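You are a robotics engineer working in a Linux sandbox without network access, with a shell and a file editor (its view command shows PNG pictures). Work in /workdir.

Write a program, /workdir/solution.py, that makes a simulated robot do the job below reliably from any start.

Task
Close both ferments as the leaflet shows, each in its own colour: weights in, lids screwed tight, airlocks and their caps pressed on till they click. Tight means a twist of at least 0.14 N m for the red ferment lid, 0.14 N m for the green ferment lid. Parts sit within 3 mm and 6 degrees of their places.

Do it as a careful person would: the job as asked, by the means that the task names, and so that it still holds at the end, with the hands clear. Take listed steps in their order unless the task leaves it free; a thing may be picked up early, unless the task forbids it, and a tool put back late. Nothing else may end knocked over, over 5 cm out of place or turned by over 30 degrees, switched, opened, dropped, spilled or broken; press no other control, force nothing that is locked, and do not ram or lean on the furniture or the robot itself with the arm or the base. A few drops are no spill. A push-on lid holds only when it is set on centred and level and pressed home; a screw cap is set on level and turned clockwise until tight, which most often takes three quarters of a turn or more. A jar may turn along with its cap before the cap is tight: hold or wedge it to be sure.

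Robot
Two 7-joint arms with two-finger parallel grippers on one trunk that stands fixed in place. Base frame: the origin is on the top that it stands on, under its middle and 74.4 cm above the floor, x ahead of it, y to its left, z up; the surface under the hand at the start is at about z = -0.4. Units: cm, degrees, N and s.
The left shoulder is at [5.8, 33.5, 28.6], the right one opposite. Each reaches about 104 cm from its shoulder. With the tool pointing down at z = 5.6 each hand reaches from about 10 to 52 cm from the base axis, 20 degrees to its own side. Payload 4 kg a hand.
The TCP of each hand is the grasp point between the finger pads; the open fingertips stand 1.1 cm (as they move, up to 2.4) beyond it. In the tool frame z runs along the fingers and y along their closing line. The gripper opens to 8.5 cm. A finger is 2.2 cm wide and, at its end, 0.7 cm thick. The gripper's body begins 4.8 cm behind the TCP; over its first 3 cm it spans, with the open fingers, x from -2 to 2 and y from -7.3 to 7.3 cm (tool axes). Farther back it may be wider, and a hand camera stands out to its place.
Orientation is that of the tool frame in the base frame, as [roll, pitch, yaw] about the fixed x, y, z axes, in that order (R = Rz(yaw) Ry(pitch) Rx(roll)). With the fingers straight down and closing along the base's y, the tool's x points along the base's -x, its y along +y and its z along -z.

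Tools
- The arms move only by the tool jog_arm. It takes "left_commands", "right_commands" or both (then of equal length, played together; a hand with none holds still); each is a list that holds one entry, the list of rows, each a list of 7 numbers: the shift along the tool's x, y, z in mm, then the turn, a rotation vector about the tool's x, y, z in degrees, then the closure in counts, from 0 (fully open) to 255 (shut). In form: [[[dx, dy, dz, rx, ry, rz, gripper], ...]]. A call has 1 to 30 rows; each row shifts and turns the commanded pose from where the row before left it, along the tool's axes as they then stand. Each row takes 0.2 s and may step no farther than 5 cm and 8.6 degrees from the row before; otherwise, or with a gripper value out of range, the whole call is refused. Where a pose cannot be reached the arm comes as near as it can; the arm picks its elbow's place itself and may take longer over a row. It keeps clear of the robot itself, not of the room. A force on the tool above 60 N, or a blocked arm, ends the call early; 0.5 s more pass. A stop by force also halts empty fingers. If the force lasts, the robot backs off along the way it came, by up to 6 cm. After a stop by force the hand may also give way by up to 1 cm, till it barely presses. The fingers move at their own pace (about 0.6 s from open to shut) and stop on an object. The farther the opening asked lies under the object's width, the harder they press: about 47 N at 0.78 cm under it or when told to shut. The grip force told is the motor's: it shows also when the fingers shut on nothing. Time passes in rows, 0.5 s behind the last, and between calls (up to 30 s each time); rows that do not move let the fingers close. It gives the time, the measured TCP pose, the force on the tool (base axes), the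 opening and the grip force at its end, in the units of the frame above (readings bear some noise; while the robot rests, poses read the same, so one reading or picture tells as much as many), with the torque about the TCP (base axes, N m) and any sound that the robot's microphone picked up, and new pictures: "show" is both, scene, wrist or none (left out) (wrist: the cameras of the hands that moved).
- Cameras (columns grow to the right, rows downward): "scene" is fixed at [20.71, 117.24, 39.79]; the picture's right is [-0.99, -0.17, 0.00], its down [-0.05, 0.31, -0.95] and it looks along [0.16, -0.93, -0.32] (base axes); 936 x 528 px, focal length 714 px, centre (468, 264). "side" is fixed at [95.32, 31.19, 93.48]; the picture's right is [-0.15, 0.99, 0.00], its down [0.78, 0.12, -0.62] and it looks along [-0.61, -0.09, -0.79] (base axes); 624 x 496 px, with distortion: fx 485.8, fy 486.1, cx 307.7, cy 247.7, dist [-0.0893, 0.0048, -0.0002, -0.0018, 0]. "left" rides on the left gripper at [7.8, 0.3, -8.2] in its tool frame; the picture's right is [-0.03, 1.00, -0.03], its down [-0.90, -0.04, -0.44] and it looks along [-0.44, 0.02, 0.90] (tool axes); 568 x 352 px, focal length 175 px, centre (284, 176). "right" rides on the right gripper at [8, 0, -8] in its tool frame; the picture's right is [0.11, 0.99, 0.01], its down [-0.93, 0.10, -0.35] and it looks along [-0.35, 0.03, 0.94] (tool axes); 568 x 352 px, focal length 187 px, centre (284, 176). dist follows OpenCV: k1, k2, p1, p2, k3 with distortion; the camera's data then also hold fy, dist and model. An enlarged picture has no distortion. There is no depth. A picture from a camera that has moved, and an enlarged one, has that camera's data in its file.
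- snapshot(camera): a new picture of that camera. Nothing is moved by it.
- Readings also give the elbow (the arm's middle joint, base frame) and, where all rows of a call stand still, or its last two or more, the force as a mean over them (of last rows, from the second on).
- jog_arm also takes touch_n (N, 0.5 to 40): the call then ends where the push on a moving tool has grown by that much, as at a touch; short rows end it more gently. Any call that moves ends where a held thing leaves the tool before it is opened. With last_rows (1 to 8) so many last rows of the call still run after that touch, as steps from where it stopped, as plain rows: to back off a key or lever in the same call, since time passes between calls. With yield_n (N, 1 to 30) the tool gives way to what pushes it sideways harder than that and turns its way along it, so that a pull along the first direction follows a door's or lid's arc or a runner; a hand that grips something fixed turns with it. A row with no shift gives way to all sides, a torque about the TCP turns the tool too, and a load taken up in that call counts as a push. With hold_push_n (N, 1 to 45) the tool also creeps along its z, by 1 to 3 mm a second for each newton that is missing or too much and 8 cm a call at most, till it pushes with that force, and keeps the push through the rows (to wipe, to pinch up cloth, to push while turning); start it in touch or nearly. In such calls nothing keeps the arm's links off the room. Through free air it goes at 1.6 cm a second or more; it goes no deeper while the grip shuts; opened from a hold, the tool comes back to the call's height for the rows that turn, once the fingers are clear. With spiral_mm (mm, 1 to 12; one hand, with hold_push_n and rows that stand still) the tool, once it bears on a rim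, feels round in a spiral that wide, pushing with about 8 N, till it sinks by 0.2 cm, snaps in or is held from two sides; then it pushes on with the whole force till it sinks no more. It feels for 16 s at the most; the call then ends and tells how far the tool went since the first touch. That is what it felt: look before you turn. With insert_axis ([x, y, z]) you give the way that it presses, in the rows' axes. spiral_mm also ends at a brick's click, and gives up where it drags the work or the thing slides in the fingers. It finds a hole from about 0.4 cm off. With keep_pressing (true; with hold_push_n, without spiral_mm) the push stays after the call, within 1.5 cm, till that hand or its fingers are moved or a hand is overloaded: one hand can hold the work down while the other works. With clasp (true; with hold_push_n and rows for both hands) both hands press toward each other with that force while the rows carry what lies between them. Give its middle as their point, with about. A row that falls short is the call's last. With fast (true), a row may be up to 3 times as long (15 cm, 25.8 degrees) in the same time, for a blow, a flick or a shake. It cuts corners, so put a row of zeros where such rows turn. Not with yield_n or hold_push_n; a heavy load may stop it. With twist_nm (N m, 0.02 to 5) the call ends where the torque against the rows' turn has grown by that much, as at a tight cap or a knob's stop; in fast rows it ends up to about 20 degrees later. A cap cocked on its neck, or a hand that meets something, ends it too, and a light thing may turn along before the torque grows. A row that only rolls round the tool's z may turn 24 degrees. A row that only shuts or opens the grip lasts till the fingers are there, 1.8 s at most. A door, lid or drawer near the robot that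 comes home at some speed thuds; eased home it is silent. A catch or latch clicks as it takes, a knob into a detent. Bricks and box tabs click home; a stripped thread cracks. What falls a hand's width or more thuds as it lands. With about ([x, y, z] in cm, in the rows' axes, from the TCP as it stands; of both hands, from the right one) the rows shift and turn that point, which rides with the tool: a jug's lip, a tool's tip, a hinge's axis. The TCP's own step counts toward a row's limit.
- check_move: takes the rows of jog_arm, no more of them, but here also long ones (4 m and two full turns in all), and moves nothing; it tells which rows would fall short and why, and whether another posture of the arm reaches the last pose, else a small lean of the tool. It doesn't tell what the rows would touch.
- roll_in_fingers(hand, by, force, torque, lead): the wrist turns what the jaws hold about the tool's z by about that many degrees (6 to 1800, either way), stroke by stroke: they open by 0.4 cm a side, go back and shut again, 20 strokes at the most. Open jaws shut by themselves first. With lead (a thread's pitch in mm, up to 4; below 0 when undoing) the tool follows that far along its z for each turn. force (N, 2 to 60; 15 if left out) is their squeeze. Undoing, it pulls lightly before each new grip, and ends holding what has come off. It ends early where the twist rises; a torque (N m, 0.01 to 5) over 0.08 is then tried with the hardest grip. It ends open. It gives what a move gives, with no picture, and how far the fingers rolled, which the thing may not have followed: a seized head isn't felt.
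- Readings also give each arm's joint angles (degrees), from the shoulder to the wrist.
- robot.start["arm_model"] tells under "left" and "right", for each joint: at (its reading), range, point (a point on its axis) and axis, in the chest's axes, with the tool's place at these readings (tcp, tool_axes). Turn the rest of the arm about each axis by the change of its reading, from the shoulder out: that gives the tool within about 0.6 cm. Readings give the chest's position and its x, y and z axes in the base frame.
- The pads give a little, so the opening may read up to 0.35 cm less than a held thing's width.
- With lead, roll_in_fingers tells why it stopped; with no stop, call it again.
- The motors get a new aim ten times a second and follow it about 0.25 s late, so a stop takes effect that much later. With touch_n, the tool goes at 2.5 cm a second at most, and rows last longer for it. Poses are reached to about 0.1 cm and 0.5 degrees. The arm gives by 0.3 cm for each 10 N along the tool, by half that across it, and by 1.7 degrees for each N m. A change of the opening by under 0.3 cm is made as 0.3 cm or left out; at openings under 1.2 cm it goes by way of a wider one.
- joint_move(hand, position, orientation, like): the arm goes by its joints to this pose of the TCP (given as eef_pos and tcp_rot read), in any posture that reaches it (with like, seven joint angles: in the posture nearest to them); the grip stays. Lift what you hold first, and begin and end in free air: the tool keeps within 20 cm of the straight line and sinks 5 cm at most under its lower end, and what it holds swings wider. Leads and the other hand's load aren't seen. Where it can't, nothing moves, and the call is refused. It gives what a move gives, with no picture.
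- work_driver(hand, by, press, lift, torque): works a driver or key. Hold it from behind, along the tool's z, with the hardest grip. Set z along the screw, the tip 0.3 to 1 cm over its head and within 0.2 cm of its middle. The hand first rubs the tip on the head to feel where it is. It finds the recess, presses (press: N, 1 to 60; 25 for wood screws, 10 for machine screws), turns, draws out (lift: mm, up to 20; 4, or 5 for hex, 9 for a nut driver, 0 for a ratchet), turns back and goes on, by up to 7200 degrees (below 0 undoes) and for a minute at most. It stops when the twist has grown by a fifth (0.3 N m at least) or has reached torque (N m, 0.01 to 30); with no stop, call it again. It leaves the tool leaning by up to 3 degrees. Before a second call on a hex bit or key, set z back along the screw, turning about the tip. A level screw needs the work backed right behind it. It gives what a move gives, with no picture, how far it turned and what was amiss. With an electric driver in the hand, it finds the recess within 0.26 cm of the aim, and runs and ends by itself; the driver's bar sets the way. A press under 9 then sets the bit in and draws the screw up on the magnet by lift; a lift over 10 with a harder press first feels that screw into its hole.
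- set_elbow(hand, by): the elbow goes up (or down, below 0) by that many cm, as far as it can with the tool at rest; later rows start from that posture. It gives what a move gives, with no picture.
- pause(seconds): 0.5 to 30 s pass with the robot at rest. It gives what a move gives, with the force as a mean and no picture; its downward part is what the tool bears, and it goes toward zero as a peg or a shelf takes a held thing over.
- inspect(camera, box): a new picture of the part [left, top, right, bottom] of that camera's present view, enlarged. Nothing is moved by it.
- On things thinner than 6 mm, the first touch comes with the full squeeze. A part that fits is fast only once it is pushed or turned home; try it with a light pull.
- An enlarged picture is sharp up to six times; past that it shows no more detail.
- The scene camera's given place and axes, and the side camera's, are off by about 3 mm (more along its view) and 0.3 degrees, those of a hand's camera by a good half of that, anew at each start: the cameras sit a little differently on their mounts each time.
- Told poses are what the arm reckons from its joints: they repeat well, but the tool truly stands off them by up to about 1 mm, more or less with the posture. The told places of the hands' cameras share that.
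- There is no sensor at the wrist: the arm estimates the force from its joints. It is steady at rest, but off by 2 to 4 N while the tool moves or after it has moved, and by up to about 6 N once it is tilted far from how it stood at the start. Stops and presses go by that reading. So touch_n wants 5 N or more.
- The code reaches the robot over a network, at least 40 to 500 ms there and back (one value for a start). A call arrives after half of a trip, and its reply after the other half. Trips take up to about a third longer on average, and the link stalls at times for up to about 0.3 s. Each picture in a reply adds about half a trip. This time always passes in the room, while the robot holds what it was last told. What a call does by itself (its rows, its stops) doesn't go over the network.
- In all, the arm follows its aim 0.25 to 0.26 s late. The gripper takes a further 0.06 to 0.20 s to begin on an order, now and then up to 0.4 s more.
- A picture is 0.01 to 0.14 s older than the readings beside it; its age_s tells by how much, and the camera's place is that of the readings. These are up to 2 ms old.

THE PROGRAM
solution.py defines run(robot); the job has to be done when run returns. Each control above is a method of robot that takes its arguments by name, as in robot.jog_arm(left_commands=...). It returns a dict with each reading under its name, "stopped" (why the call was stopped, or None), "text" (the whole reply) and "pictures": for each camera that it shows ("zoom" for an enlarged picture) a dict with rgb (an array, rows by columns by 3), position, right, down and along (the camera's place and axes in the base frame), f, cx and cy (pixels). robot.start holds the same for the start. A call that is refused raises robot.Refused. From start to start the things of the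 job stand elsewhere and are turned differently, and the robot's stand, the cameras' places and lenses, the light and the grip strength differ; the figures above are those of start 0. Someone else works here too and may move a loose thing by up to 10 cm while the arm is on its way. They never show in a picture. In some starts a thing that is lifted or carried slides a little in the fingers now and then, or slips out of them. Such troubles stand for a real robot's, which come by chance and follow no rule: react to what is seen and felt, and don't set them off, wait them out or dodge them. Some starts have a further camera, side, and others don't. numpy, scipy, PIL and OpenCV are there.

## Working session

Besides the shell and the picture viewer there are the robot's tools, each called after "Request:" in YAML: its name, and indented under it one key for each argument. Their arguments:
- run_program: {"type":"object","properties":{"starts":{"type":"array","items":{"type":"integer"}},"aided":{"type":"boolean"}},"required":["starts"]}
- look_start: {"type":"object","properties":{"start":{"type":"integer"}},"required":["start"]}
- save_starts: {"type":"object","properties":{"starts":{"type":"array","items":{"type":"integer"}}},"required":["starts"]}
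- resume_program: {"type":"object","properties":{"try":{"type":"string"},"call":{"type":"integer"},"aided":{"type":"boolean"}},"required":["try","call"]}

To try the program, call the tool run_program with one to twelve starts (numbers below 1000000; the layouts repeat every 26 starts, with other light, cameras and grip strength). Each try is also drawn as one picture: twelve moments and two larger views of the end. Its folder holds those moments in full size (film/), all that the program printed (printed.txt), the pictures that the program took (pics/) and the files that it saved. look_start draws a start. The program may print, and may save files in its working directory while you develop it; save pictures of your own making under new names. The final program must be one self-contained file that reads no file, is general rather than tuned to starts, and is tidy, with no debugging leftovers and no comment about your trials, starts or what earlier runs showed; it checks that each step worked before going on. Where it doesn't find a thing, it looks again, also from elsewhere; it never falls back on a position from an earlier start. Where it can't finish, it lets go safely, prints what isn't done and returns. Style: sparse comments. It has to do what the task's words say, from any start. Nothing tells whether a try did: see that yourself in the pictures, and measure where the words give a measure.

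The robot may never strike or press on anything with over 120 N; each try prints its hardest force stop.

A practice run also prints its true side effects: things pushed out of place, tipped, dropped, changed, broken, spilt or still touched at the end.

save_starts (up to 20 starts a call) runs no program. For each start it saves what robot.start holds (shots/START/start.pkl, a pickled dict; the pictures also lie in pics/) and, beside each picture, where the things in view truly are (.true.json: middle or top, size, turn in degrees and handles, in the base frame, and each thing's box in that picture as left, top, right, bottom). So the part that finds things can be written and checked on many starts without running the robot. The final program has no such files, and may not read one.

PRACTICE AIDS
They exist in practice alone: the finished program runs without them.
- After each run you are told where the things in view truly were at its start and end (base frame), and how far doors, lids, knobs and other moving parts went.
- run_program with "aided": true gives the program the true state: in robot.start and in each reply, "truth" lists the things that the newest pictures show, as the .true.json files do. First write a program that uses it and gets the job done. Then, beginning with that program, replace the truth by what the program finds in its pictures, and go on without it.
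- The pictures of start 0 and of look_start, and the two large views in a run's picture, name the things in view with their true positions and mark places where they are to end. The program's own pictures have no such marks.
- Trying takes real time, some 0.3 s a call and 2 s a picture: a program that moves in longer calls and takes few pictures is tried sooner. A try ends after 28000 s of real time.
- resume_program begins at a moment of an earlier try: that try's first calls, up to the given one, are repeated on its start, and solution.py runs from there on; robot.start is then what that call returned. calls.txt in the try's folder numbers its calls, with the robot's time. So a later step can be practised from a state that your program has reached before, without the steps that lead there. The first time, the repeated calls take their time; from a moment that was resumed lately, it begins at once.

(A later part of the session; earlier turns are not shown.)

```bash
cd /workdir && sed -n 1,560p solution.py
```

```text
"""Close two small ferments: jars into the stand, then weights, lids, airlocks, bells and caps.

Every part is a body of revolution, found by fitting its outline in the hand cameras.
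Lengths are in cm and angles in degrees. A part's pose is its foot (the middle of its
underside) and its axis (which points up once it is fitted).
"""
import contextlib
import functools
import itertools
import re
from dataclasses import dataclass, field

import cv2
import numpy as np
from scipy import ndimage
from scipy.spatial.transform import Rotation

X, Y, UP = np.eye(3)


class Setback(Exception):
    """A step did not work; it may be tried again after a new look."""


class Dropped(Setback):
    """The held part has left the fingers."""


class Lost(Setback):
    """The stand, or what is on it, is not where it was."""


def norm(v):
    return np.linalg.norm(v, axis=-1)


def unit(v):
    v = np.asarray(v, float)
    return v / np.maximum(norm(v), 1e-9)[..., None]


def dot(a, b):
    return np.einsum('...i,...i->...', a, b)


def angle(a, b):
    return np.degrees(np.arccos(np.clip(dot(unit(a), unit(b)), -1, 1)))


def turn(axis, degrees):
    return Rotation.from_rotvec(unit(axis) * np.radians(degrees)[..., None]).as_matrix()


def direction(tilt, azimuth):
    """Unit vectors that lean by tilt from the vertical toward azimuth."""
    t, a = np.broadcast_arrays(np.radians(tilt), np.radians(azimuth))
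    return np.stack([np.sin(t) * np.cos(a), np.sin(t) * np.sin(a), np.cos(t)], -1)


def bearing(v):
    return np.degrees(np.arctan2(v[..., 1], v[..., 0]))


def wrap(degrees):
    return (degrees + 180) % 360 - 180


def frame(z, x):
    """Axes (as columns) with this z, and with x as near to the given one as can be."""
    z = unit(z)
    y = unit(np.cross(z, x))
    return np.stack(np.broadcast_arrays(np.cross(y, z), y, z), -1)


def any_frame(z):
    return frame(z, X if abs(z[2]) > 0.7 else UP)


def swing(a, b):
    """The least rotation that takes direction a to b."""
    return turn(np.cross(a, b), angle(a, b))


def at_height(point, z):
    return np.array([point[0], point[1], z])


def grid(*axes):
    return np.stack(np.meshgrid(*axes, indexing='ij'), -1).reshape(-1, len(axes)).astype(float)


def circle(radius, height=0.0, count=16):
    return radius * direction(90, np.arange(count) * 360 / count) + height * UP


@dataclass
class Pose:
    """A place and axes (as columns); both may carry leading batch dimensions."""
    p: np.ndarray
    rot: np.ndarray = field(default_factory=lambda: np.eye(3))

    def __post_init__(self):
        batch = np.broadcast_shapes(self.p.shape[:-1], self.rot.shape[:-2])
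        self.p, self.rot = np.broadcast_to(self.p, batch + (3,)), np.broadcast_to(self.rot, batch + (3, 3))

    @property
    def axis(self):
        return self.rot[..., 2]

    @property
    def flat(self):
        return Pose(self.p.reshape(-1, 3), self.rot.reshape(-1, 3, 3))

    def at(self, height):
        return self.p + height * self.axis

    def shifted(self, by):
        return Pose(self.p + by, self.rot)

    def advanced(self, by):
        return Pose(self.at(by), self.rot)

    def spun(self, degrees):
        return Pose(self.p, self.rot @ turn(UP, degrees))

    def place(self, points):
        return self.p[..., None, :] + points @ self.rot.swapaxes(-1, -2)

    def inverse(self):
        rot = self.rot.swapaxes(-1, -2)
        return Pose(-dot(rot, self.p[..., None, :]), rot)

    def near(self, other, distance, degrees):
        spin = Rotation.from_matrix(self.rot.T @ other.rot).magnitude()
        return norm(self.p - other.p) < distance and np.degrees(spin) < degrees

    def __matmul__(self, other):
        return Pose(self.p + dot(self.rot, other.p[..., None, :]), self.rot @ other.rot)

    def __getitem__(self, index):
        return Pose(self.p[index], self.rot[index])


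ORIGIN = Pose(np.zeros(3))
DOWN = frame(-UP, X)


# ---------------------------------------------------------------- arm and gripper geometry

class Chain:
    """Kinematics of one arm. Postures are planned with the elbow straight up."""

    def __init__(self, model, chest, chest_axes):
        axes = np.array(chest_axes)
        self.limits = np.array(model['range'])
        self.points = np.array(model['point']) @ axes + chest
        self.axes = unit(np.array(model['axis']) @ axes)
        self.tcp = np.array(model['tcp']) @ axes + chest
        self.rot = (np.array(model['tool_axes']) @ axes).T
        upright = self._forward(-np.array([model['at']]))
        self.points, self.axes, self.tcp, self.rot = (item[0] for item in upright)
        self.signs = np.sign(self.axes.sum(1))
        self.shoulder = at_height(self.points[0], self.points[1, 2])
        self.upper, self.fore = np.diff(self.points[[1, 3, 5], 2])
        self.offset = self.points[5, 1] - self.points[0, 1]
        self.wrist = self.rot.T @ (self.points[5] - self.tcp)

    def _forward(self, q):
        rot, shift = np.tile(np.eye(3), (len(q), 1, 1)), np.zeros((len(q), 3))
        points, axes = [], []
        for point, axis, degrees in zip(self.points, self.axes, q.T):
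            points.append(rot @ point + shift)
            axes.append(rot @ axis)
            rot = rot @ turn(axis, degrees)
            shift = points[-1] - rot @ point
        return np.stack(points, 1), np.stack(axes, 1), rot @ self.tcp + shift, rot @ self.rot

    def forward(self, q):
        return Pose(*self._forward(q)[2:])

    def spine(self, q):
        """Points along the middle of the arm, from the shoulder to the TCP."""
        points, _, tcp, _ = self._forward(q)
        knots = [points[:, 1], points[:, 3], points[:, 5], tcp]
        return np.concatenate([np.linspace(a, b, 8, axis=1) for a, b in itertools.pairwise(knots)], 1)

    def solve(self, poses):
        """Both wrist solutions for each pose, shaped (n, 2, 7)."""
        p, rot = poses.flat.p, poses.flat.rot
        wrist = p + rot @ self.wrist - self.shoulder
        out = np.sqrt(np.maximum(norm(wrist[:, :2]) ** 2 - self.offset ** 2, 1))
        azimuth = bearing(wrist) - np.degrees(np.arctan2(self.offset, out))
        span = out ** 2 + wrist[:, 2] ** 2 - self.upper ** 2 - self.fore ** 2
        elbow = np.arccos(np.clip(span / (2 * self.upper * self.fore), -1, 1))
        inner = np.arctan2(self.fore * np.sin(elbow), self.upper + self.fore * np.cos(elbow))
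        lean, elbow = np.degrees(np.arctan2(out, wrist[:, 2]) - inner), np.degrees(elbow)
        rest = (turn(UP, azimuth) @ turn(Y, lean + elbow)).swapaxes(1, 2) @ rot @ self.rot.T
        roll, bend = bearing(rest[:, :, 2]), angle(rest[:, :, 2], UP)
        spin = bearing(rest[:, 2] * [-1, 1, 1])
        q = np.stack([azimuth, lean, 0 * lean, elbow, roll, bend, spin], -1)
        flipped = q * [1, 1, 1, 1, 1, -1, 1] + [0, 0, 0, 0, 180, 0, 180]
        return wrap(np.stack([q, flipped], 1) * self.signs)

    def nearest(self, poses, like):
        """The postures that continue from `like`; they may lie beyond the joints' ends."""
        like = np.atleast_2d(like)[:, None]
        change = wrap(self.solve(poses) - like)
        best = np.abs(change).sum(-1).argmin(1)
        return (like + change)[np.arange(len(best)), best]

    def easiest(self, poses):
        both = self.solve(poses)
        return both[np.arange(len(both)), self.strain(both).argmin(1)]

    def slack(self, q):
        """Degrees left to the nearest end of a joint; a stretched elbow counts as an end."""
        low = self.limits[:, 0] + [0, 0, 0, 18, 0, 0, 0]
        return np.minimum(q - low, self.limits[:, 1] - q).min(-1)

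    def strain(self, q):
        """How awkward the postures are; infinite where they can't be taken."""
        slack = self.slack(q)
        cost = (q[..., 6] / 170) ** 4 + (q[..., 4] / 110) ** 2 + np.maximum(0, 1 - slack / 12) ** 2
        cost = cost + 0.6 * np.maximum(0, 1 - np.abs(q[..., 5]) / 20) + 0.3 * (q[..., 5] < 0)
        return np.where(slack > 2, cost, np.inf)


OPEN = 8.5


def fingertips(opening):
    return grid([0], [-opening / 2, opening / 2], [reach(opening)])


def reach(width):
    """How far the fingertips stand beyond the TCP at this opening."""
    return np.sqrt(5.715 ** 2 - (width / 2 - 0.6) ** 2) - 3.315


def tool_blocks(width):
    """The gripper and wrist as convex clouds of points in the tool frame, the two pads first."""
    inner, tip = width / 2, reach(width)
    pad = np.vstack([grid([-1.1, 0, 1.1], [inner, inner + 0.72], tip - np.array([0.35, 1.2, 2.4, 3.7])),
                     grid([-0.8, 0, 0.8], [inner, inner + 0.72], [tip])])
    back = grid([-0.75, 0.75], [inner + 0.7, inner + 1.35], tip - np.array([0.7, 2.0, 3.7]))
    knuckle = np.vstack([grid([-1.9, 0, 1.9], [inner + 0.1, inner + 1.4], [tip - 3.9, tip - 5.2]),
                         grid([-1.4, 1.4], [inner + 3.2], [tip - 4.6, tip - 5.8])])
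    link = np.vstack([knuckle[-4:], grid([-1.4, 1.4], [6.3 + 0.15 * inner], [-6.2 - 0.6 * inner, -9]),
                      grid([-1.9, 1.9], [inner + 0.1], [tip - 4.6]), grid([-1.9, 1.9], [1.0], [-8])])
    blocks = [block * [1, side, 1] for block in (pad, back, knuckle, link) for side in (1, -1)]
    blocks.append(np.vstack([grid([-1.7, 0, 1.7], [-2, 0, 2], [-4.8]), grid([-1.7, 1.7], [-4.2, 4.2], [-8])]))
    blocks.append(np.vstack([circle(4.0, z, 10) for z in (-10, -13, -19, -23)]))
    blocks.append(np.vstack([circle(5.0, z, 10) for z in (-27, -31, -35)]))
    blocks.append(grid([6.4, 9.9], [-1.9, 1.9], [-8.0, -11.5]))
    blocks.append(grid([-5.8], [-1.9, 1.9], [-8.1, -11.9]))
    blocks.append(circle(8.2, -14.5, 14))
    return blocks


# ---------------------------------------------------------------- the parts' shapes

class Round:
    """A body of revolution.

    body, core (which shows the colour) and opaque are cylinders (radius, low, high);
    rings (radius, height) are the circles that show as edges, inner ones only through the bore in its foot;
    sure is the share of its outline that has to be found for it to count as seen.
    """

    def __init__(self, body, rings=((1, 0),), core=None, opaque=None, sure=0.55, bore=0, inner=()):
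        self.body, self.core, self.sure, self.bore = np.array(body), core or body[0], sure, bore
        self.ends_alike = len(body) == 1
        self.flip = self.core[1] + self.core[2]
        self.opaque = np.array(opaque or body) + [-0.1, 0.1, -0.15]
        self.radius, self.height = self.body[:, 0].max(), self.body[:, 2].max()
        circles = [circle(r, h, int(12 + 8 * r)) for r, h in (*inner, *rings)]
        self.inner_count = sum(map(len, circles[:len(inner)]))
        self.ring_points = np.vstack(circles)
        self.ring_steps = np.vstack([np.cross(UP, c) * 2 * np.pi / len(c) for c in circles])
        walls = []
        for r, low, high in body:
            heights, step = np.linspace(low, high, int(2 + 1.3 * (high - low)), endpoint=False, retstep=True)
            walls += [(r, side, h + step / 2, step) for h in heights for side in (1, -1)]
        self.walls = np.array(walls)
        self.cloud = np.vstack([circle(r, h, 12) for r, low, high in body
                                for h in np.linspace(low, high, int(2 + (high - low) / 2))])
        r, low, high = self.core
        self.inside = np.vstack([circle(0.7 * r, low + share * (high - low), 5) for share in (0.1, 0.5, 0.9)])

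    def hides(self, points, eye, cylinders=None):
        """Whether the body lies between these points and the eye, all in its own frame."""
        ray = eye - points + 1e-6
        hidden = False
        for r, low, high in self.opaque if cylinders is None else cylinders:
            a, b = (low - points[..., 2]) / ray[..., 2], (high - points[..., 2]) / ray[..., 2]
            first, last = np.maximum(np.minimum(a, b), 0), np.minimum(np.maximum(a, b), 1)
            t = np.clip(-dot(points[..., :2], ray[..., :2]) / dot(ray[..., :2], ray[..., :2]), first, last)
            hidden = hidden | (last > first) & (norm(points[..., :2] + t[..., None] * ray[..., :2]) < r)
        return hidden

    def outline(self, pose, eye):
        """Points on the edges, the step along the edge at each, and which of them face the eye."""
        facing = Pose(pose.p, frame(pose.axis, eye - pose.p))
        eye = facing.inverse().place(eye[None])
        r, side, h, step = self.walls.T
        cos = np.minimum(r / eye[..., 0], 1)
        wall = np.stack(np.broadcast_arrays(r * cos, side * r * np.sqrt(1 - cos ** 2), h), -1)
        rings = np.broadcast_to(self.ring_points, wall.shape[:-2] + self.ring_points.shape)
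        points = np.concatenate([rings, wall], -2)
        steps = np.vstack([self.ring_steps, np.outer(step, UP)])
        shown, inner = ~self.hides(points, eye), points[..., :self.inner_count, :]
        crossing = inner + (eye - inner) * inner[..., 2:] / (inner[..., 2:] - np.minimum(eye[..., 2:], 0))
        shown[..., :self.inner_count] = norm(crossing) < self.bore
        return facing.place(points), steps @ facing.rot.swapaxes(-1, -2), shown

    def distance(self, points):
        """Signed distance of points in the body's frame."""
        radial, nearest = norm(points[..., :2]), np.inf
        for r, low, high in self.body:
            out, over = radial - r, np.abs(points[..., 2] - (low + high) / 2) - (high - low) / 2
            gap = np.hypot(np.maximum(out, 0), np.maximum(over, 0)) + np.minimum(np.maximum(out, over), 0)
            nearest = np.minimum(nearest, gap)
        return nearest

    def underside(self, axis):
        """How far the lowest point lies below the foot."""
        rise = axis[..., 2, None]
        r, low, high = self.body.T
        return (r * np.sqrt(np.maximum(1 - rise ** 2, 0)) - np.minimum(low * rise, high * rise)).max(-1)


class Wire:
    """Straight edges, each given by its two ends."""

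    def __init__(self, lines, spacing=1.0):
        lines = [np.linspace(a, b, 2 + int(norm(np.subtract(b, a)) / spacing)) for a, b in lines]
        self.steps = np.vstack([np.diff(line, axis=0) for line in lines])
        self.points = np.vstack([line[1:] for line in lines]) - self.steps / 2

    def outline(self, pose, eye):
        return pose.place(self.points), self.steps @ pose.rot.swapaxes(-1, -2), np.ones(len(self.points), bool)


class Slab(Wire):
    """A flat block with sockets (x, y, shape) standing on it."""

    def __init__(self, length, width, sockets):
        self.half = np.array([length, width, THICK]) / 2
        self.sockets = [(Pose(np.array([x, y, THICK])), shape) for x, y, shape in sockets]
        corners = np.array([[1, 1, 2], [-1, 1, 2], [-1, -1, 2], [1, -1, 2], [1, 1, 2]])
        self.cloud = corners * self.half
        self.inside = grid([-0.8, -0.3, 0.3, 0.8], [-0.8, 0, 0.8], [2]) * self.half
        super().__init__(itertools.pairwise(corners * (self.half - 0.04)))

    def outline(self, pose, eye):
        pieces = [super().outline(pose, eye)] + [shape.outline(pose @ place, eye) for place, shape in self.sockets]
        return tuple(np.concatenate(column) for column in zip(*pieces))

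    def distance(self, points):
        out = np.abs(points - self.half * UP) - self.half
        nearest = norm(np.maximum(out, 0)) + np.minimum(out.max(-1), 0)
        for place, shape in self.sockets:
            nearest = np.minimum(nearest, shape.distance(points - place.p))
        return nearest


PADS = Wire([np.multiply(line, [1, side, 1]) for side in (1, -1) for line in (
    [(-1.108, 4.307, -2.0), (-1.108, 4.307, 0.3)], [(-0.5, 4.307, 1.224), (0.5, 4.307, 1.224)],
    [(0.97, 4.45, 1.075), (0.97, 4.85, 1.075)], [(1.1, 4.979, -0.2), (1.1, 4.979, 0.5)])], 0.1)
THICK = 1.2
RING = Round([(4.1, 0, 2.1)], [(4.08, 2.1), (3.3, 2.1), (4.1, 0)])
HOLDER = Round([(1.1, 0, 1.2)], [(1.1, 1.2), (0.55, 1.2), (1.1, 0)])
STAND = Slab(22.4, 11, [(-5.6, 0.4, RING), (5.6, 0.4, RING)])
RING_MIDDLE = np.array([[0, 0.4, 0]])
LABEL = grid(np.linspace(-2.9, 2.9, 20), [-5.6, -5.2, -4.8], [0])
BOARD = Slab(25, 18, [(-0.54, 4.7, HOLDER)])
JAR_IN_RING = Round([(4.1, 0, 2.1), (3.0, 2.1, 9.5), (2.64, 10.0, 11.5)],
                    [(4.08, 2.1), (4.1, 0), (2.64, 11.5), (2.38, 11.5), (2.7, 7.84)],
                    opaque=[(4.1, 0, 2.1), (3.0, 0, 7.8)], sure=0.35)
PATCH = Round([(12, 0, 3)], [(3, 0), (9, 0)])
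SHAPES = {
    'jar': Round([(3.0, 0.5, 9.5), (2.64, 10.0, 11.5), (2.7, 0, 7.8)],
                 [(2.64, 11.5), (2.38, 11.5), (2.7, 7.84), (1.67, 7.58), (1.67, 0.35), (2.33, 0.35)],
                 core=(2.2, 1, 7.2), opaque=[(2.6, 1, 6.7), (1.67, 0.35, 7.6)], sure=0.35),
    'weight': Round([(2.15, 0, 1.2), (0.69, 1.2, 2.8)],
                    [(2.12, 1.07), (2.09, 0.13), (0.68, 2.69), (0.69, 1.28)],
                    opaque=[(2.15, 0.1, 1.2), (0.69, 1.2, 2.8)]),
    'lid': Round([(3.05, 0, 1.6), (0.9, 1.6, 2.0)],
                 [(3.03, 1.58), (3.05, 0), (2.75, 0), (0.9, 1.97), (0.9, 1.6)],
                 bore=2.72, inner=[(2.75, 1.4), (0.92, 1.2)]),
    'airlock': Round([(0.45, 0, 2.9), (1.6, 2.9, 8.5)],
                     [(1.6, 8.5), (1.43, 8.5), (1.6, 2.9), (1.62, 5.0), (1.62, 5.6), (0.73, 1.3), (0.3, 0)],
                     core=(1.6, 2.9, 8.5), sure=0.45),
    'bell': Round([(1.05, 0, 3.8)], [(1.04, 3.76), (1.05, 0.01), (0.88, 0)], bore=0.9),
    'cap': Round([(1.91, 0, 1.3)], [(1.85, 1.27), (1.92, 0.97), (1.92, 0), (1.66, 0)], bore=1.65,
                 inner=[(1.66, 1.1)]),
}


# ---------------------------------------------------------------- pictures

def blur(image, sigma):
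    return cv2.GaussianBlur(np.asarray(image, np.float32), (0, 0), sigma)


def sample(image, pixels):
    """Interpolate the image at (column, row) pairs; zero outside it."""
    flat = np.asarray(pixels, np.float32).reshape(-1, 2)
    rows = np.zeros((len(flat) // 1024 + 1, 1024, 2), np.float32)
    rows.reshape(-1, 2)[:len(flat)] = flat
    values = cv2.remap(image, rows, None, cv2.INTER_LINEAR)
    return values.reshape(-1, *image.shape[2:])[:len(flat)].reshape(pixels.shape[:-1] + image.shape[2:])


def ramp(value, low, high):
    return np.clip((value - low) / (high - low), 0, 1)


def camera_of(picture):
    axes = np.transpose([picture['right'], picture['down'], picture['along']])
    return Pose(np.array(picture['position']), Rotation.from_matrix(axes).as_matrix())


class View:
    """A picture with its camera."""

    def __init__(self, picture, correction=ORIGIN):
        self.rgb = np.asarray(picture['rgb'])
        self.camera = camera_of(picture) @ correction
        self.eye, self.axes = self.camera.p, self.camera.rot.T
        self.f = picture['f']
        self.centre = np.array([picture['cx'], picture['cy']]) - 0.5
        self.clear = np.pad(np.ones(np.array(self.rgb.shape[:2]) - 6, np.uint8), 3)
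        self._tints = {}

    def project(self, points):
        local = (points - self.eye) @ self.axes.T
        return self.f * local[..., :2] / np.maximum(local[..., 2:], 0.5) + self.centre

    def scale(self, point):
        """Pixels to the cm at that point."""
        return self.f / np.maximum((point - self.eye) @ self.axes[2], 0.5)

    def shows(self, points):
        return sample(self.clear, self.project(points)) > 0

    def hide(self, cloud):
        hull = cv2.convexHull(self.project(cloud).astype(np.int32))
        cv2.fillConvexPoly(self.clear, hull, 0)
        cv2.polylines(self.clear, [hull], True, 0, int(4 + self.f / 60))

    def trace(self, shape, pose):
        """The shape's outline: its points, their pixels, normals and visible lengths in cm."""
        points, steps, facing = shape.outline(pose, self.eye)
        pixels = self.project(points)
        along = (self.project(points + 0.01 * steps) - pixels) * 100
        return points, pixels, unit(along[..., ::-1] * [1, -1]), facing * norm(along) / self.scale(points)

    def tensor(self):
        smooth = blur(self.rgb, 0.8)
        gx, gy = (cv2.Sobel(smooth, -1, i, 1 - i, scale=1 / 8) for i in (1, 0))
        xx, yy = dot(gx, gx), dot(gy, gy)
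        return np.dstack([xx - yy, 2 * dot(gx, gy), xx + yy])

    def grain(self):
        return float(np.median(self.tensor[::4, ::4, 2]))

    def edges(self, pixels, spread):
        """At these pixels, the edge direction as (cos, sin) of the doubled angle, fading where there is no edge,
        and the mask."""
        spread, flat, size = max(spread, 0.7), pixels.reshape(-1, 2), self.clear.shape[::-1]
        low = np.clip([axis.min() - 3 * spread for axis in flat.T], 0, np.subtract(size, 2)).astype(np.int16)
        high = np.clip([axis.max() + 3 * spread for axis in flat.T], low + 2, size).astype(np.int16)
        window = np.s_[low[1]:high[1], low[0]:high[0]]
        tensor = blur(self.tensor[window], spread)
        tensor /= tensor[..., 2:] + 2 * self.grain + 8 / spread
        tensor[..., 2] = 1
        return sample(tensor * self.clear[window][..., None], pixels - low)

    def hues(self):
        """For each pixel, how much redder than wood it is, and how blue."""
        r, g, b = cv2.split(np.log(blur(self.rgb, 1.5) + 10))
        blue = b - (r + g) / 2
        return r - g + 0.35 * blue - 0.05, blue

    def tint(self, colour):
        """How much each pixel looks red, green or pale."""
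        if colour not in self._tints:
            hue, blue = self.hues()
            if colour == 'red':
                likeness = ramp(hue, 0.1, 0.35)
            elif colour == 'green':
                likeness = ramp(-hue, 0.17, 0.35) * ramp(-blue, 0, 0.12)
            else:
                wood = np.median(blue[::4, ::4][hue[::4, ::4] > -0.1])
                # Pale parts let some of what lies under them shine through.
                blue += 0.25 * (blue - cv2.blur(blue, [int(10 * self.f / max(self.eye[2], 10))] * 2))
                likeness = ramp(blue, min(wood + 0.03, -0.2), -0.05) * ramp(np.abs(hue + 0.1), 0.3, 0.2)
            self._tints[colour] = np.float32(likeness)
        return self._tints[colour]


def stitch(tiles):
    """Join overlapping enlargements of one view, evening out their exposure."""
    centres = np.array([[tile['cx'], tile['cy']] for tile in tiles])
    centre = centres.max(0)
    rows, columns = tiles[0]['rgb'].shape[:2]
    size = tuple((np.ptp(centres, axis=0) + [columns, rows]).astype(int))
    feather = np.float32(np.outer(np.bartlett(rows) + 1e-3, np.bartlett(columns) + 1e-3))
    total, weight = np.zeros((*size[::-1], 3), np.float32), np.zeros(size[::-1], np.float32)
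    for tile, shift in zip(tiles, centre - centres):
        move = np.c_[np.eye(2), shift]
        rgb = cv2.warpAffine(np.float32(tile['rgb']), move, size, flags=cv2.INTER_CUBIC,
                             borderMode=cv2.BORDER_REPLICATE)
        share = cv2.warpAffine(feather, move, size)
        both = (share > 0) & (weight > 0)
        if both.any():
            rgb *= (total[both] / weight[both, None]).mean(0) / np.maximum(rgb[both].mean(0), 1)
        total += rgb * share[..., None]
        weight += share
    rgb = np.maximum(total, 0) / np.maximum(weight, 1e-9)[..., None]
    return dict(tiles[-1], rgb=np.float16(rgb), cx=centre[0], cy=centre[1])


# ---------------------------------------------------------------- fitting outlines

FREE = (0.5, 0.5, 0.5, 10, 10, 10)
LEVEL = (1, 1, 1, 0.01, 0.01, 5)
SIDEWAYS = (1, 1, 0.02, 0.01, 0.01, 5)
GRIPPED = (0.04, 0.02, 0.04, 0.3, 0.7, 0.3)
SLID = (0.08, 0.02, 0.12, 0.3, 1.5, 0.3)
RESTING = (0.1, 0.1, 0.02, 0.1, 0.1, 0.1)
FIXED = (0.02, 0.02, 0.02, 0.1, 0.1, 0.1)


@dataclass
class Fit:
    pose: Pose
    match: float

    def __lt__(self, other):
        return self.match < other.match


def doubled(normals):
    return np.stack([normals[..., 0] ** 2 - normals[..., 1] ** 2, 2 * normals[..., 0] * normals[..., 1]], -1)


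def nearest_edges(view, pixels, normals, spread):
    """For each outline pixel, how far along its normal an edge lies, and how sure that is."""
    step = max(0.6, spread / 5)
    offsets = step * np.arange(-int(3 * spread / step) - 1, int(3 * spread / step) + 2)
    line = pixels[:, None] + offsets[:, None] * normals[:, None]
    aside = normals[:, None, ::-1] * [1, -1]
    tensor = sum(sample(view.tensor, line + k * aside) for k in (-1.5, 0, 1.5)) / 3
    across = dot(tensor[..., :2], doubled(normals)[:, None])
    strength = np.sqrt(np.maximum(2.5 * across - 1.5 * tensor[..., 2], 0))
    before, here, after = strength[:, :-2], strength[:, 1:-1], strength[:, 2:]
```

```bash
cd /workdir && sed -n 561,1100p solution.py
```

```text
    peak = (here > before) & (here >= after)
    offsets = offsets[1:-1] + peak * 0.5 * step * (before - after) / np.minimum(before - 2 * here + after, -1e-6)
    near = peak * np.exp(-0.5 * (offsets / spread) ** 2)
    sure = (near * here ** 2 / (here ** 2 + 1.5 * view.grain + 4)).max(1)
    share = (near * here) ** 2
    return (share * offsets).sum(1) / (share.sum(1) + 1e-9), sure


def refine(shape, pose, views, loose=FREE, pivot=None, start=0.25):
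    """Move the pose till its outline lies on the edges in all views.

    loose tells how far it is expected to shift along and turn about the pivot's axes.
    Each picture may slide a little as well, since no camera's aim is known exactly.
    """
    pivot = pivot or pose
    stiffness = np.concatenate([1 / np.square(loose)] + [[(400 / view.f) ** 2] * 2 for view in views])
    state, moved = np.zeros(len(stiffness)), pose
    for spread in [*np.geomspace(start, 0.04, 9), 0.04, 0.04]:
        normal, gradient, found, length = np.diag(stiffness), -stiffness * state, 0, 0
        for i, view in enumerate(views):
            points, pixels, normals, lengths = view.trace(shape, moved)
            lengths = lengths * view.shows(points)
            if lengths.sum() < 1:
                continue
            points, pixels, normals, lengths = (item[lengths > 0] for item in (points, pixels, normals, lengths))
            scale, slide = np.median(view.scale(points)), slice(6 + 2 * i, 8 + 2 * i)
            offsets, sure = nearest_edges(view, pixels + state[slide], normals, max(spread * scale, 1.0))
            pull = dot(view.project(points + 0.01 * np.eye(3)[:, None]) - pixels, normals).T * 100
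            rows = np.zeros((len(points), len(state)))
            rows[:, :3] = pull @ pivot.rot
            rows[:, 3:6] = np.radians(np.cross(points - pivot.p, pull) @ pivot.rot)
            rows[:, slide] = normals
            weighted = rows.T * lengths * sure / (0.5 + (0.03 * scale) ** 2)
            normal, gradient = normal + weighted @ rows, gradient + weighted @ offsets
            found, length = found + lengths @ sure, length + lengths.sum()
        state = state + np.linalg.solve(normal, gradient)
        change = Pose(state[:3], Rotation.from_rotvec(state[3:6], degrees=True).as_matrix())
        moved = pivot @ change @ pivot.inverse() @ pose
    return Fit(moved, found / (length + 1))


def rank(shape, poses, shifts, views, spread, colour=None):
    """Score every pose at every shift by edge directions and colour, shaped (poses, shifts)."""
    count = len(poses.p)
    found, length, tinted, seen = np.zeros((4, count, len(shifts)))
    batches = np.array_split(np.arange(count), 1 + count * (len(shifts) + 10) // 5000)
    for view in views:
        middle = shape.outline(poses[::1 + count // 50], view.eye)[0].mean((0, 1))
        slides = np.float32(view.project(middle + shifts) - view.project(middle))[:, None]
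        for batch in batches:
            _, pixels, normals, lengths = view.trace(shape, poses[batch])
            edges = view.edges(np.float32(pixels)[:, None] + slides, spread * view.scale(middle))
            wanted = np.float32(np.dstack([doubled(normals) * lengths[..., None], 0 * lengths]))
            found[batch] += (edges.reshape(*edges.shape[:2], -1) @ wanted.reshape(len(batch), -1, 1))[..., 0]
            length[batch] += (edges[..., 2] @ np.float32(lengths)[..., None])[..., 0]
            if colour:
                inside = np.float32(view.project(poses[batch].place(shape.inside)))[:, None] + slides
                clear = sample(view.clear, inside)
                tinted[batch] += (sample(view.tint(colour), inside) * clear).sum(-1)
                seen[batch] += clear.sum(-1)
    return found / (0.5 * length + 0.5 * length.max() + 1) + 0.5 * tinted / (seen + 1)


def peaks(score, size, count):
    """Indices of the highest local maxima."""
    tops = np.argwhere((score == ndimage.maximum_filter(score, size)) & (score > 0))
    return [tuple(top) for top in tops[np.argsort(-score[tuple(tops.T)])[:count]]]


def distinct_best(scores, axes, count, degrees):
    """Indices of the best scores whose axes lie at least so far apart."""
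    for _ in range(count):
        i = scores.argmax()
        yield i
        scores = scores - 10 * (angle(axes, axes[i]) < degrees)


def blobs(shape, colour, views, area, floor, doubt):
    """Places within the area (x and y ranges) where all views show a patch of this colour."""
    radius = min(shape.core[0], 2.4)
    heights = np.arange(min(shape.radius, shape.height / 2), min(shape.core[2], 6) + THICK + 0.6)
    axes = [np.arange(*area[0], 0.4), np.arange(*area[1], 0.4), floor + heights]
    cells = grid(*axes).reshape(*map(len, axes), 3)
    total, seen = 0, 0
    for view in views:
        pixels = view.project(cells)
        clear = sample(view.clear, pixels)
        total, seen = total + clear * np.log(sample(view.tint(colour), pixels) + 0.15), seen + clear
    agreed = (np.exp(total / np.maximum(seen, 1)) - 0.15) * (seen >= min(2, len(views)))
    patch = ndimage.gaussian_filter(agreed, (1.3 * radius, 1.3 * radius, 0))
    around = [np.roll(patch, at, (0, 1)) for at in np.rint(circle(shape.radius + 2.2)[:, :2] / 0.4).astype(int)]
    score = patch - np.quantile(around, 0.7, axis=0)
    tops = {top: score[top] * (1 - 2 * doubt(cells[top])) for top in peaks(score, (9, 9, 15), 40)}
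    return [cells[top] for top in sorted(tops, key=tops.get)[-(9 if colour == 'pale' else 5):] if tops[top] > 0.05]


def track(shape, pose, views, distance=0.6, degrees=8.0, starts=1):
    """The best fit within this distance and lean of the pose."""
    middle = Pose(pose.at(shape.height / 2), pose.rot)
    leans = np.linspace(-degrees, degrees, 1 + 2 * int(np.ceil(degrees * max(shape.height, 4) / 48)))
    turns = Rotation.from_rotvec(grid(leans, leans, [0]), degrees=True).as_matrix()
    poses = middle @ Pose(np.zeros((len(turns), 3)), turns) @ middle.inverse() @ pose
    steps = np.linspace(-distance, distance, 7)
    shifts = grid(steps, steps, steps[1:-1])
    score = rank(shape, poses, shifts, views, distance / 6)
    fits = [refine(shape, poses[i].shifted(shifts[score[i].argmax()]), views, FREE, middle, distance / 4)
            for i in distinct_best(score.max(1), poses.axis, starts, 0.5 * degrees)]
    return max(fits)


def polish(shape, pose, views):
    """The best fit near a rough one, whose lean may be far off if the part is flat."""
    return track(shape, pose, views, 0.7, 33 if shape.height < 3 else 10, starts=6)


def realign(shape, pose, views, loose):
    """The best fit of something that stands as before, but may have been nudged."""
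    rough = track(shape, pose, views, 0.6, 0).pose.at(shape.height / 2) - pose.at(shape.height / 2)
    fits = [refine(shape, pose.shifted(shift), views, loose, start=0.12)
            for shift in (0, rough * loose[:3], *circle(0.3, 0, 4))]
    return max(fits, key=lambda fit: fit.match - 0.1 * norm(fit.pose.p - pose.p))


def fit_held(shape, tool, held, view):
    """The best fit of a part in the fingers, which leave it free only to slide and to pitch."""
    slides = grid(np.linspace(-0.9, 0.9, 19), np.linspace(-21, 21, 15), np.linspace(-1.6, 2.72, 28))
    doubts = np.abs(slides) @ [0.1, 0.004, 0.03]
    poses = tool @ Pose(slides * [1, 0, 1], turn(Y, slides[:, 1])) @ held
    score = rank(shape, poses, np.zeros((1, 3)), [view], 0.06)[:, 0] - doubts
    unmoved = refine(shape, tool @ held, [view], GRIPPED, tool, 0.12)
    results = [(unmoved.match + 0.03, unmoved)]
    straight = np.flatnonzero(norm(slides[:, :2]) < 0.01)
    for i in [*np.argsort(-score)[:6], *straight[np.argsort(-score[straight])[:2]]]:
        fit = refine(shape, poses[i], [view], SLID, tool, 0.08)
        results.append((fit.match - doubts[i], fit))
    return max(results, key=lambda result: result[0])[1]


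AXES = np.vstack([direction(tilt, np.linspace(0, 360, 1 + int(29 * np.sin(np.radians(tilt))), endpoint=False))
                  for tilt in (0, 18, 34, 50, 63, 76, 90, 104, 118, 134, 156, 180)])


def nearest_views(views, point):
    return sorted((view for view in views if view.shows(point)), key=lambda view: norm(view.eye - point))[:4]


def search(shape, colour, views, area, floor, doubt):
    """Scored fits of a part that rests in any attitude on the floor, or a board higher, within the area."""
    axes, steps = np.tile(AXES, (2, 1)), np.linspace(-1, 1, 9) * (0.8 + 0.1 * shape.height)
    shifts, guesses = grid(steps, steps, [0]), []
    for spot in blobs(shape, colour, views, area, floor, doubt):
        near = nearest_views(views, spot)
        feet = spot - np.mean(shape.core[1:]) * axes
        feet[:, 2] = floor + shape.underside(axes) + np.repeat([0, THICK], len(AXES))
        poses = Pose(feet, frame(axes, [0.3, 0.4, 0.5]))
        score = rank(shape, poses, shifts, near, 0.5 * steps[5], colour)
        best = score.max(1) + 0.04 * (axes[:, 2] > 0.99) - 0.05 * (axes[:, 2] < -0.4)
        guesses += [(best[i] - doubt(spot), poses[i].shifted(shifts[score[i].argmax()]), near)
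                    for i in distinct_best(best, axes, 3, 20)]
    for _, pose, near in sorted(guesses, key=lambda guess: -guess[0])[:8]:
        fit = track(shape, pose, near)
        if shape.ends_alike and fit.pose.axis[2] < 0:
            fit.pose = flipped(shape, fit.pose)
        tint = tint_of(shape, fit.pose, colour, near)
        shown = sum(view.shows(fit.pose.place(shape.cloud)).mean() for view in near)
        if tint > 0.25:
            yield fit.match + 0.2 * min(tint, 0.8) - 0.4 * ramp(shown, 1.8, 0.8), fit


def tint_of(shape, pose, colour, views):
    points = pose.place(shape.inside)
    values = [sample(view.tint(colour), view.project(points))[view.shows(points)] for view in views]
    return np.concatenate([[0], *values]).mean()


def flipped(shape, pose):
    return pose @ Pose(shape.flip * UP, DOWN)


def openness(shape, pose, views):
    """How much the foot end of a cup looks like its open one: dark within, and with the right edges."""
    darkness = []
    for view in views:
        grey = view.rgb.mean(2, np.float32)
        rim = np.max([sample(grey, view.project(pose.place(circle(r))))
                      for r in np.linspace(shape.bore, shape.radius - 0.04, 4)], axis=0)
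        inside = sample(grey, view.project(pose.place(circle(0.75 * shape.bore))))
        darkness.append(np.median(np.log((rim + 10) / (inside + 10))))
    this_way, other_way = (refine(shape, way, views).match for way in (pose, flipped(shape, pose)))
    return np.mean(darkness) + 3 * (this_way - other_way)


def camera_correction(tool, views):
    """How a hand camera sits off its told place, judged by where it sees the open pads."""
    camera, steps = views[0].camera, np.linspace(-0.56, 0.56, 17)
    shifts = grid(steps, steps, steps) @ camera.rot.T
    best = shifts[rank(PADS, tool.shifted(shifts), np.zeros((1, 3)), views, 0.03).argmax()]
    fit = refine(PADS, tool.shifted(best), views, (0.5, 0.5, 0.5, 0.01, 0.01, 0.3), camera, 0.05)
    return camera.inverse() @ tool @ fit.pose.inverse() @ camera, fit.match


def find_slabs(slab, views, area, heights, count):
    """Fits of a slab that lies flat within the area at one of these heights, the best first."""
    cell, half = 0.4, 40
    points, steps, _ = slab.outline(ORIGIN, np.array([1, 1, 1e3]))
    flat = steps / np.sqrt(norm(steps))[:, None]
    levels, yaws = np.unique(points[steps[:, 2] == 0, 2].round(1)), np.arange(0, 180, 4)
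    xs, ys = np.arange(*area[0], cell), np.arange(*area[1], cell)
    score = np.zeros((len(heights), len(yaws), len(xs), len(ys)), np.float32)
    for (i, height), level in itertools.product(enumerate(heights), levels):
        cells = grid(xs, ys, [height + level]).reshape(len(xs), len(ys), 3)
        total, seen = 0, 0.7
        for view in views:
            pixels = view.project(cells)
            edges = view.edges(pixels, 0.2 * view.f / (view.eye[2] - height))
            ways = unit(view.project(cells + 0.1 * direction(90, [0, 45])[:, None, None]) - pixels)
            total, seen = total - dot(edges[..., :2], doubled(ways)), seen + edges[..., 2]
        chosen = points[:, 2].round(1) == level
        for j, rot in enumerate(turn(UP, yaws)):
            kernel = np.zeros((2 * half + 1, 2 * half + 1, 2), np.float32)
            at = np.rint(points[chosen] @ rot.T / cell).astype(int) + half
            np.add.at(kernel, (at[:, 0], at[:, 1]), doubled(flat[chosen] @ rot.T))
            score[i, j] += sum(cv2.filter2D(np.float32(total[k] / seen), -1, kernel[..., k]) for k in (0, 1))
    fits = []
    for x, y in peaks(score.max((0, 1)), 11, count):
        i, j = np.unravel_index(score[..., x, y].argmax(), score.shape[:2])
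        poses = [Pose(np.array([xs[x], ys[y], heights[i]]), turn(UP, yaws[j] + more)) for more in (0, 180)]
        fits.append(max(refine(slab, pose, views, LEVEL, start=0.4) for pose in poses))
    return sorted(fits, reverse=True)


def surface_points(views, table):
    """Points on textured surfaces, by stereo between pictures taken a few cm apart."""
    main = views[0]
    logs = [np.log(blur(view.rgb, 0.7) + 20) for view in views]
    texture, *others = (image - blur(image, 3) for image in logs)
    power = blur(dot(texture, texture), 1.8)
    pixels = grid(*map(np.arange, power.shape))[:, ::-1].reshape(*power.shape, 2)
    rays = np.dstack([(pixels - main.centre) / main.f, np.ones_like(power)]) @ main.axes
    corners = ([120, 120, 240, 240], [200, 360, 360, 200])
    nearness, step = np.linspace(1 / 150, 1 / (main.eye[2] - table - 29), 110, retstep=True)
    score = np.zeros((len(nearness), *power.shape), np.float32)
    for layer, near in zip(score, nearness):
        level = main.eye - rays[corners] / rays[corners][:, 2:] / near
        for view, other in zip(views[1:], others):
            move = cv2.getPerspectiveTransform(np.float32(view.project(level)), np.float32(pixels[corners]))
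            moved = cv2.warpPerspective(other, move, power.shape[::-1])
            layer += blur(dot(texture, moved), 1.8) / (power + blur(dot(moved, moved), 1.8) + 0.0006)
    best = np.array([rows.argmax(0) for rows in score.swapaxes(0, 1)]).clip(1, len(nearness) - 2)
    before, here, after = (np.take_along_axis(score, best[None] + i, 0)[0] for i in (-1, 0, 1))
    for i, layer in enumerate(score):
        layer[np.abs(best - i) < 5] = -1
    sure = np.int16(best * ((here > 0.75) & (here > score.max(0) + 0.12) & (rays[..., 2] < -0.2)) * main.clear)
    cv2.filterSpeckles(sure, 0, 25, 1)
    near = nearness[best] + 0.5 * step * (before - after) / np.minimum(before - 2 * here + after, -1e-6)
    chosen = (sure > 0) & (dot(texture, texture) > power)
    return main.eye - rays[chosen] / rays[chosen][:, 2:] / near[chosen][:, None]


# ---------------------------------------------------------------- what is where

BENCH = ((4, 64), (-76, 76))
COLOURS = ('red', 'green')
# Each kind of part: what carries it, the height of its foot on that, and how far it slides in.
SEATS = {
    'jar': (None, 0.2, 1.9),
    'weight': ('jar', 7.83, 3.67),
    'lid': ('jar', 10.22, 1.28),
    'airlock': ('lid', 0.78, 1.22),
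    'bell': ('airlock', 3.22, 5.28),
    'cap': ('airlock', 7.67, 0.83),
}


@dataclass(eq=False)
class Part:
    kind: str
    ferment: str
    pose: Pose = None
    fitted: bool = False
    astray: bool = False
    tries: int = 0
    false_places: list = field(default_factory=list)
    bumps: list = field(default_factory=list)

    @property
    def shape(self):
        return SHAPES[self.kind]

    @property
    def colour(self):
        return 'pale' if self.kind in ('weight', 'bell') else self.ferment

    @property
    def entry(self):
        return SEATS[self.kind][2]

    @property
    def middle(self):
        return self.pose.at(self.shape.height / 2)

    @property
    def lies_either_way(self):
        """Whether its ends can't be told apart from above."""
        return self.kind in ('jar', 'bell', 'cap') and abs(self.pose.axis[2]) < 0.5

    def __str__(self):
        return f"{self.ferment} ferment's {self.kind}"


class World:
    """The table, the stand, the boards, the parts, and all other things as a field of distances."""

    CELL, CORNER, SIZE = 0.7, np.array([-10, -95, -3]), (140, 272, 60)

    def __init__(self, shoulders):
        self.parts = {(colour, kind): Part(kind, colour) for kind in SHAPES for colour in COLOURS}
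        self.posts = [(Round([(7, -2, 1), (5.5, 0, top[2] + 6)]), Pose(at_height(top, 0))) for top in shoulders]
        self.posts.append((Round([(9, -2, 14), (5, 0, 70)]), ORIGIN))
        self.table, self.stand, self.boards = 0, None, []
        self.sockets = {}
        self.clutter = np.full(self.SIZE, 50, np.float32)

    def ring(self, colour):
        return self.stand @ self.sockets[colour][0]

    def carrier(self, part):
        return self.parts.get((part.ferment, SEATS[part.kind][0]))

    def stack(self, colour):
        return [part for part in self.parts.values() if part.fitted and part.ferment == colour]

    def seat(self, part):
        carrier = self.carrier(part)
        return (carrier.pose if carrier else self.ring(part.ferment)) @ Pose(SEATS[part.kind][1] * UP)

    def read_furniture(self, views):
        stands = find_slabs(STAND, views, BENCH, (-0.9, 0.1), 3)
        if not stands or stands[0].match < 0.4:
            raise Setback('the stand is not in sight')

        def redder_first(stand):
            labels = np.array([(stand @ place).place(LABEL) for place, _ in STAND.sockets])
            hues = [sample(view.hues()[0], view.project(labels)).mean(1) for view in views if view.shows(labels).all()]
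            return sum(first - second for first, second in hues)

        ways = [stands[0].pose @ Pose(np.zeros(3), turn(UP, yaw)) for yaw in (0, 180)]
        ways[1] = ways[1].shifted(ways[0].place(RING_MIDDLE)[0] - ways[1].place(RING_MIDDLE)[0])
        self.stand = refine(STAND, max(ways, key=lambda way: abs(redder_first(way))), views, LEVEL).pose
        self.sockets = dict(zip(COLOURS, STAND.sockets[::1 if redder_first(self.stand) > 0 else -1]))
        self.table = self.stand.p[2]
        self.boards = []
        for fit in find_slabs(BOARD, views, BENCH, [self.table], 7):
            apart = all(norm(fit.pose.p - slab.p) > 12 for slab in [self.stand, *self.boards])
            if apart and fit.match > 0.45 and tint_of(BOARD, fit.pose, 'pale', views) < 0.3:
                self.boards.append(Pose(at_height(fit.pose.p, self.table), fit.pose.rot))
        del self.boards[len(COLOURS):]
        for part in self.parts.values():
            if part.fitted:
                part.pose = self.seat(part)

    def perches(self):
        """The tops of what is on the stand, where a falling part may come to rest."""
        for colour in COLOURS:
            tops = [part.pose.at(part.shape.height) for part in self.stack(colour)]
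            yield max([self.ring(colour).at(RING.height), *tops], key=lambda top: top[2])

    def sinking(self, shape, pose):
        """How deep a part at this pose would be in the table or a board."""
        under = at_height(pose.at(shape.height / 2), self.table + THICK / 2)
        on_board = any(BOARD.distance(board.inverse().place(under[None]))[0] < -0.5 for board in self.boards)
        return self.table + on_board * THICK * (abs(pose.axis[2]) > 0.95) + shape.underside(pose.axis) - pose.p[2]

    def seek(self, part, views, area):
        """Search these views for a loose part, away from where the others are."""
        shape, others = part.shape, [other for other in self.parts.values() if other.pose and other is not part]

        def doubt(place):
            taken = any(other.shape.distance(other.pose.inverse().place(place[None]))[0] < 0.1 for other in others)
            refuted = sum(norm(place - false) < 2 for false in part.false_places)
            remote = min(norm((place - slab.p)[:2]) for slab in [self.stand, *self.boards])
            return taken + 0.12 * refuted + 0.015 * max(remote - 20, 0) * (not part.tries)

        def merit(result):
            score, fit = result
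            overturned = fit.pose.axis[2] < -0.2 and area is BENCH and not part.tries
            unlikely = overturned + ramp(self.sinking(shape, fit.pose), 0.4, 1.2)
            return score - doubt(fit.pose.at(shape.height / 2)) - 0.2 * unlikely

        zones = [(area, self.table)]
        if part.tries:
            zones += [(top[:2, None] + [-5, 5], top[2] - THICK) for top in self.perches()]
        results = [result for zone in zones for result in search(shape, part.colour, views, *zone, doubt)]
        if not results:
            return Fit(None, 0)
        rough = max(results, key=merit)[1]
        return max(rough, polish(shape, rough.pose, nearest_views(views, rough.pose.at(shape.height / 2))))

    def read_parts(self, views):
        loose = [part for part in self.parts.values() if not part.fitted]
        for part in loose:
            part.pose = None
        for kind in ('lid', 'weight', 'cap', 'jar', 'airlock', 'bell'):
            pair = [part for part in loose if part.kind == kind]
            for part in pair:
                best = Fit(None, 0.75 * part.shape.sure)
                for area in [BENCH, *(board.p[:2, None] + [-17, 17] for board in self.boards)]:
                    if best.match < 1.1 * part.shape.sure:
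                        best = max(best, self.seek(part, views, area))
                part.pose = best.pose
            if len(pair) == 2 and all(part.colour == 'pale' and part.pose for part in pair):
                first, second = pair
                if (first.pose.p - second.pose.p) @ (self.ring(first.ferment).p - self.ring(second.ferment).p) < 0:
                    first.pose, second.pose = second.pose, first.pose
        for part in loose:
            part.astray = not part.pose or part.pose.axis[2] < -0.2

    def read_clutter(self, points):
        self.clutter[:] = 50
        points = points[points[:, 2] > self.table + 1]
        points = points[self.gaps(points, floor=False) > 2]
        cells = np.rint((points - self.CORNER) / self.CELL).astype(int)
        cells = cells[((cells >= 0) & (cells < self.SIZE)).all(1)]
        counts = np.zeros(self.SIZE, np.float32)
        np.add.at(counts, tuple(cells.T), 1)
        solid = (counts > 0) & (27 * ndimage.uniform_filter(counts, 3) > 5.5)
        levels = np.arange(self.SIZE[2])
        tops = ndimage.grey_closing((solid * levels).max(2), (3, 9))
        self.clutter = np.float32(ndimage.distance_transform_edt(levels >= tops[..., None] + (tops[..., None] > 0),
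                                                                 self.CELL))

    def gaps(self, points, without=(), floor=True):
        """The distance from each point to the nearest thing, as far as 6 cm."""
        flat = points.reshape(-1, 3)
        cells = (flat - self.CORNER) / self.CELL
        gaps = np.minimum(ndimage.map_coordinates(self.clutter, cells.T, order=1, mode='nearest'), 6)
        if floor:
            gaps = np.minimum(gaps, flat[:, 2] - self.table)
        bodies = [(part.shape, part.pose) for part in self.parts.values() if part.pose and part not in without]
        bodies += [(STAND, self.stand)] * bool(self.stand) + [(BOARD, board) for board in self.boards]
        for shape, pose in bodies + self.posts:
            corners = pose.place(shape.cloud)
            near = ((flat > corners.min(0) - 6) & (flat < corners.max(0) + 6)).all(1)
            gaps[near] = np.minimum(gaps[near], shape.distance(pose.inverse().place(flat[near])))
        return gaps.reshape(points.shape[:-1])

    def hides(self, points, eyes, without):
        """Which points lie behind other parts, for each of the eyes."""
        hidden = np.zeros((len(eyes), len(points)), bool)
        for part in self.parts.values():
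            if part.pose and part not in without:
                into = part.pose.inverse()
                hidden |= part.shape.hides(into.place(points), into.place(eyes)[:, None], part.shape.body)
        return hidden


# ---------------------------------------------------------------- one arm

class Hand:
    """One arm with its gripper and camera. `held` is the pose of its `part` in the tool frame."""

    def __init__(self, robot, readings, side):
        self.robot, self.readings, self.side = robot, readings, side
        self.chain = Chain(readings['arm_model'][side], readings['chest position'], readings['chest axes'])
        self.mirror = np.array([1, np.sign(self.chain.shoulder[1]), 1])
        picture = readings['pictures'][side]
        self.mount = self.pose.inverse() @ camera_of(picture)
        self.f, self.centre = picture['f'], np.array([picture['cx'], picture['cy']])
        self.correction, self.opening = ORIGIN, OPEN
        self.other = self.part = self.held = None
        self.clicked = False

    def read(self, name):
        return np.array(self.readings[f'{self.side}_{name}'])

    @property
    def pose(self):
        return Pose(self.read('eef_pos'), Rotation.from_euler('xyz', self.read('tcp_rot'), degrees=True).as_matrix())

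    @property
    def load(self):
        return self.pose @ self.held

    @property
    def width(self):
        return float(self.read('gripper_width'))

    @property
    def posture(self):
        return self.chain.nearest(self.pose, self.read('joint angles'))[0]

    @property
    def room(self):
        """How far the wrist can still turn clockwise."""
        return 160 - self.read('joint angles')[6] * np.sign(self.chain.axes[6] @ self.chain.rot[:, 2])

    @property
    def cloud(self):
        """Points on the gripper and its load, in the tool frame."""
        load = [self.held.place(self.part.shape.cloud)] if self.part else []
        return np.vstack(tool_blocks(max(self.width, self.opening)) + load)

    def note(self, reply):
        self.readings.update(reply)
        self.clicked |= bool(re.search('heard:.*(snap|click)', reply['text']))
        if self.part and ('left the tool' in reply['text'] or self.width < self.opening + 0.12):
            part = self.part
            part.pose, self.part, self.held = self.load, None, None
            raise Dropped(f'the {part} slipped out')
        return reply['stopped']

    def jog(self, steps, **options):
        """Play rows of shifts and turns; return why they stopped early, if they did."""
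        closure = round(255 * (1 - np.clip(self.opening / OPEN, 0, 1)))
        rows = [[*map(float, step), closure] for step in steps]
        for first in range(0, len(rows), 30):
            if stop := self.note(self.robot.jog_arm(**{f'{self.side}_commands': [rows[first:first + 30]]}, **options)):
                return stop
        return None

    def follow(self, path, **options):
        """Play a path whose first pose stands for the present one."""
        starts = Pose(np.vstack([self.pose.p, path.p[1:-1]]), np.concatenate([[self.pose.rot], path.rot[1:-1]]))
        steps = starts.inverse() @ path[1:]
        return self.jog(np.c_[10 * steps.p, Rotation.from_matrix(steps.rot).as_rotvec(degrees=True)], **options)

    def line(self, goal, speed=15.0, **options):
        start = self.pose
        spin = Rotation.from_matrix(start.rot.T @ goal.rot).as_rotvec(degrees=True)
        shares = np.linspace(0, 1, 2 + int(max(norm(goal.p - start.p) / speed / 0.2, norm(spin) / 8)))[:, None]
        turns = Rotation.from_rotvec(shares * spin, degrees=True).as_matrix()
        return self.follow(Pose(start.p + shares * (goal.p - start.p), start.rot @ turns), **options)

    def swing_to(self, goal, posture):
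        """Go by the joints, where rows don't lead; the arm stays put if it finds no way."""
        angles = Rotation.from_matrix(goal.rot @ turn(Y, 0.01)).as_euler('xyz', degrees=True)
        with contextlib.suppress(self.robot.Refused):
            self.note(self.robot.joint_move(hand=self.side, position=goal.p.tolist(), orientation=angles.tolist(),
                                            like=posture.tolist()))
```

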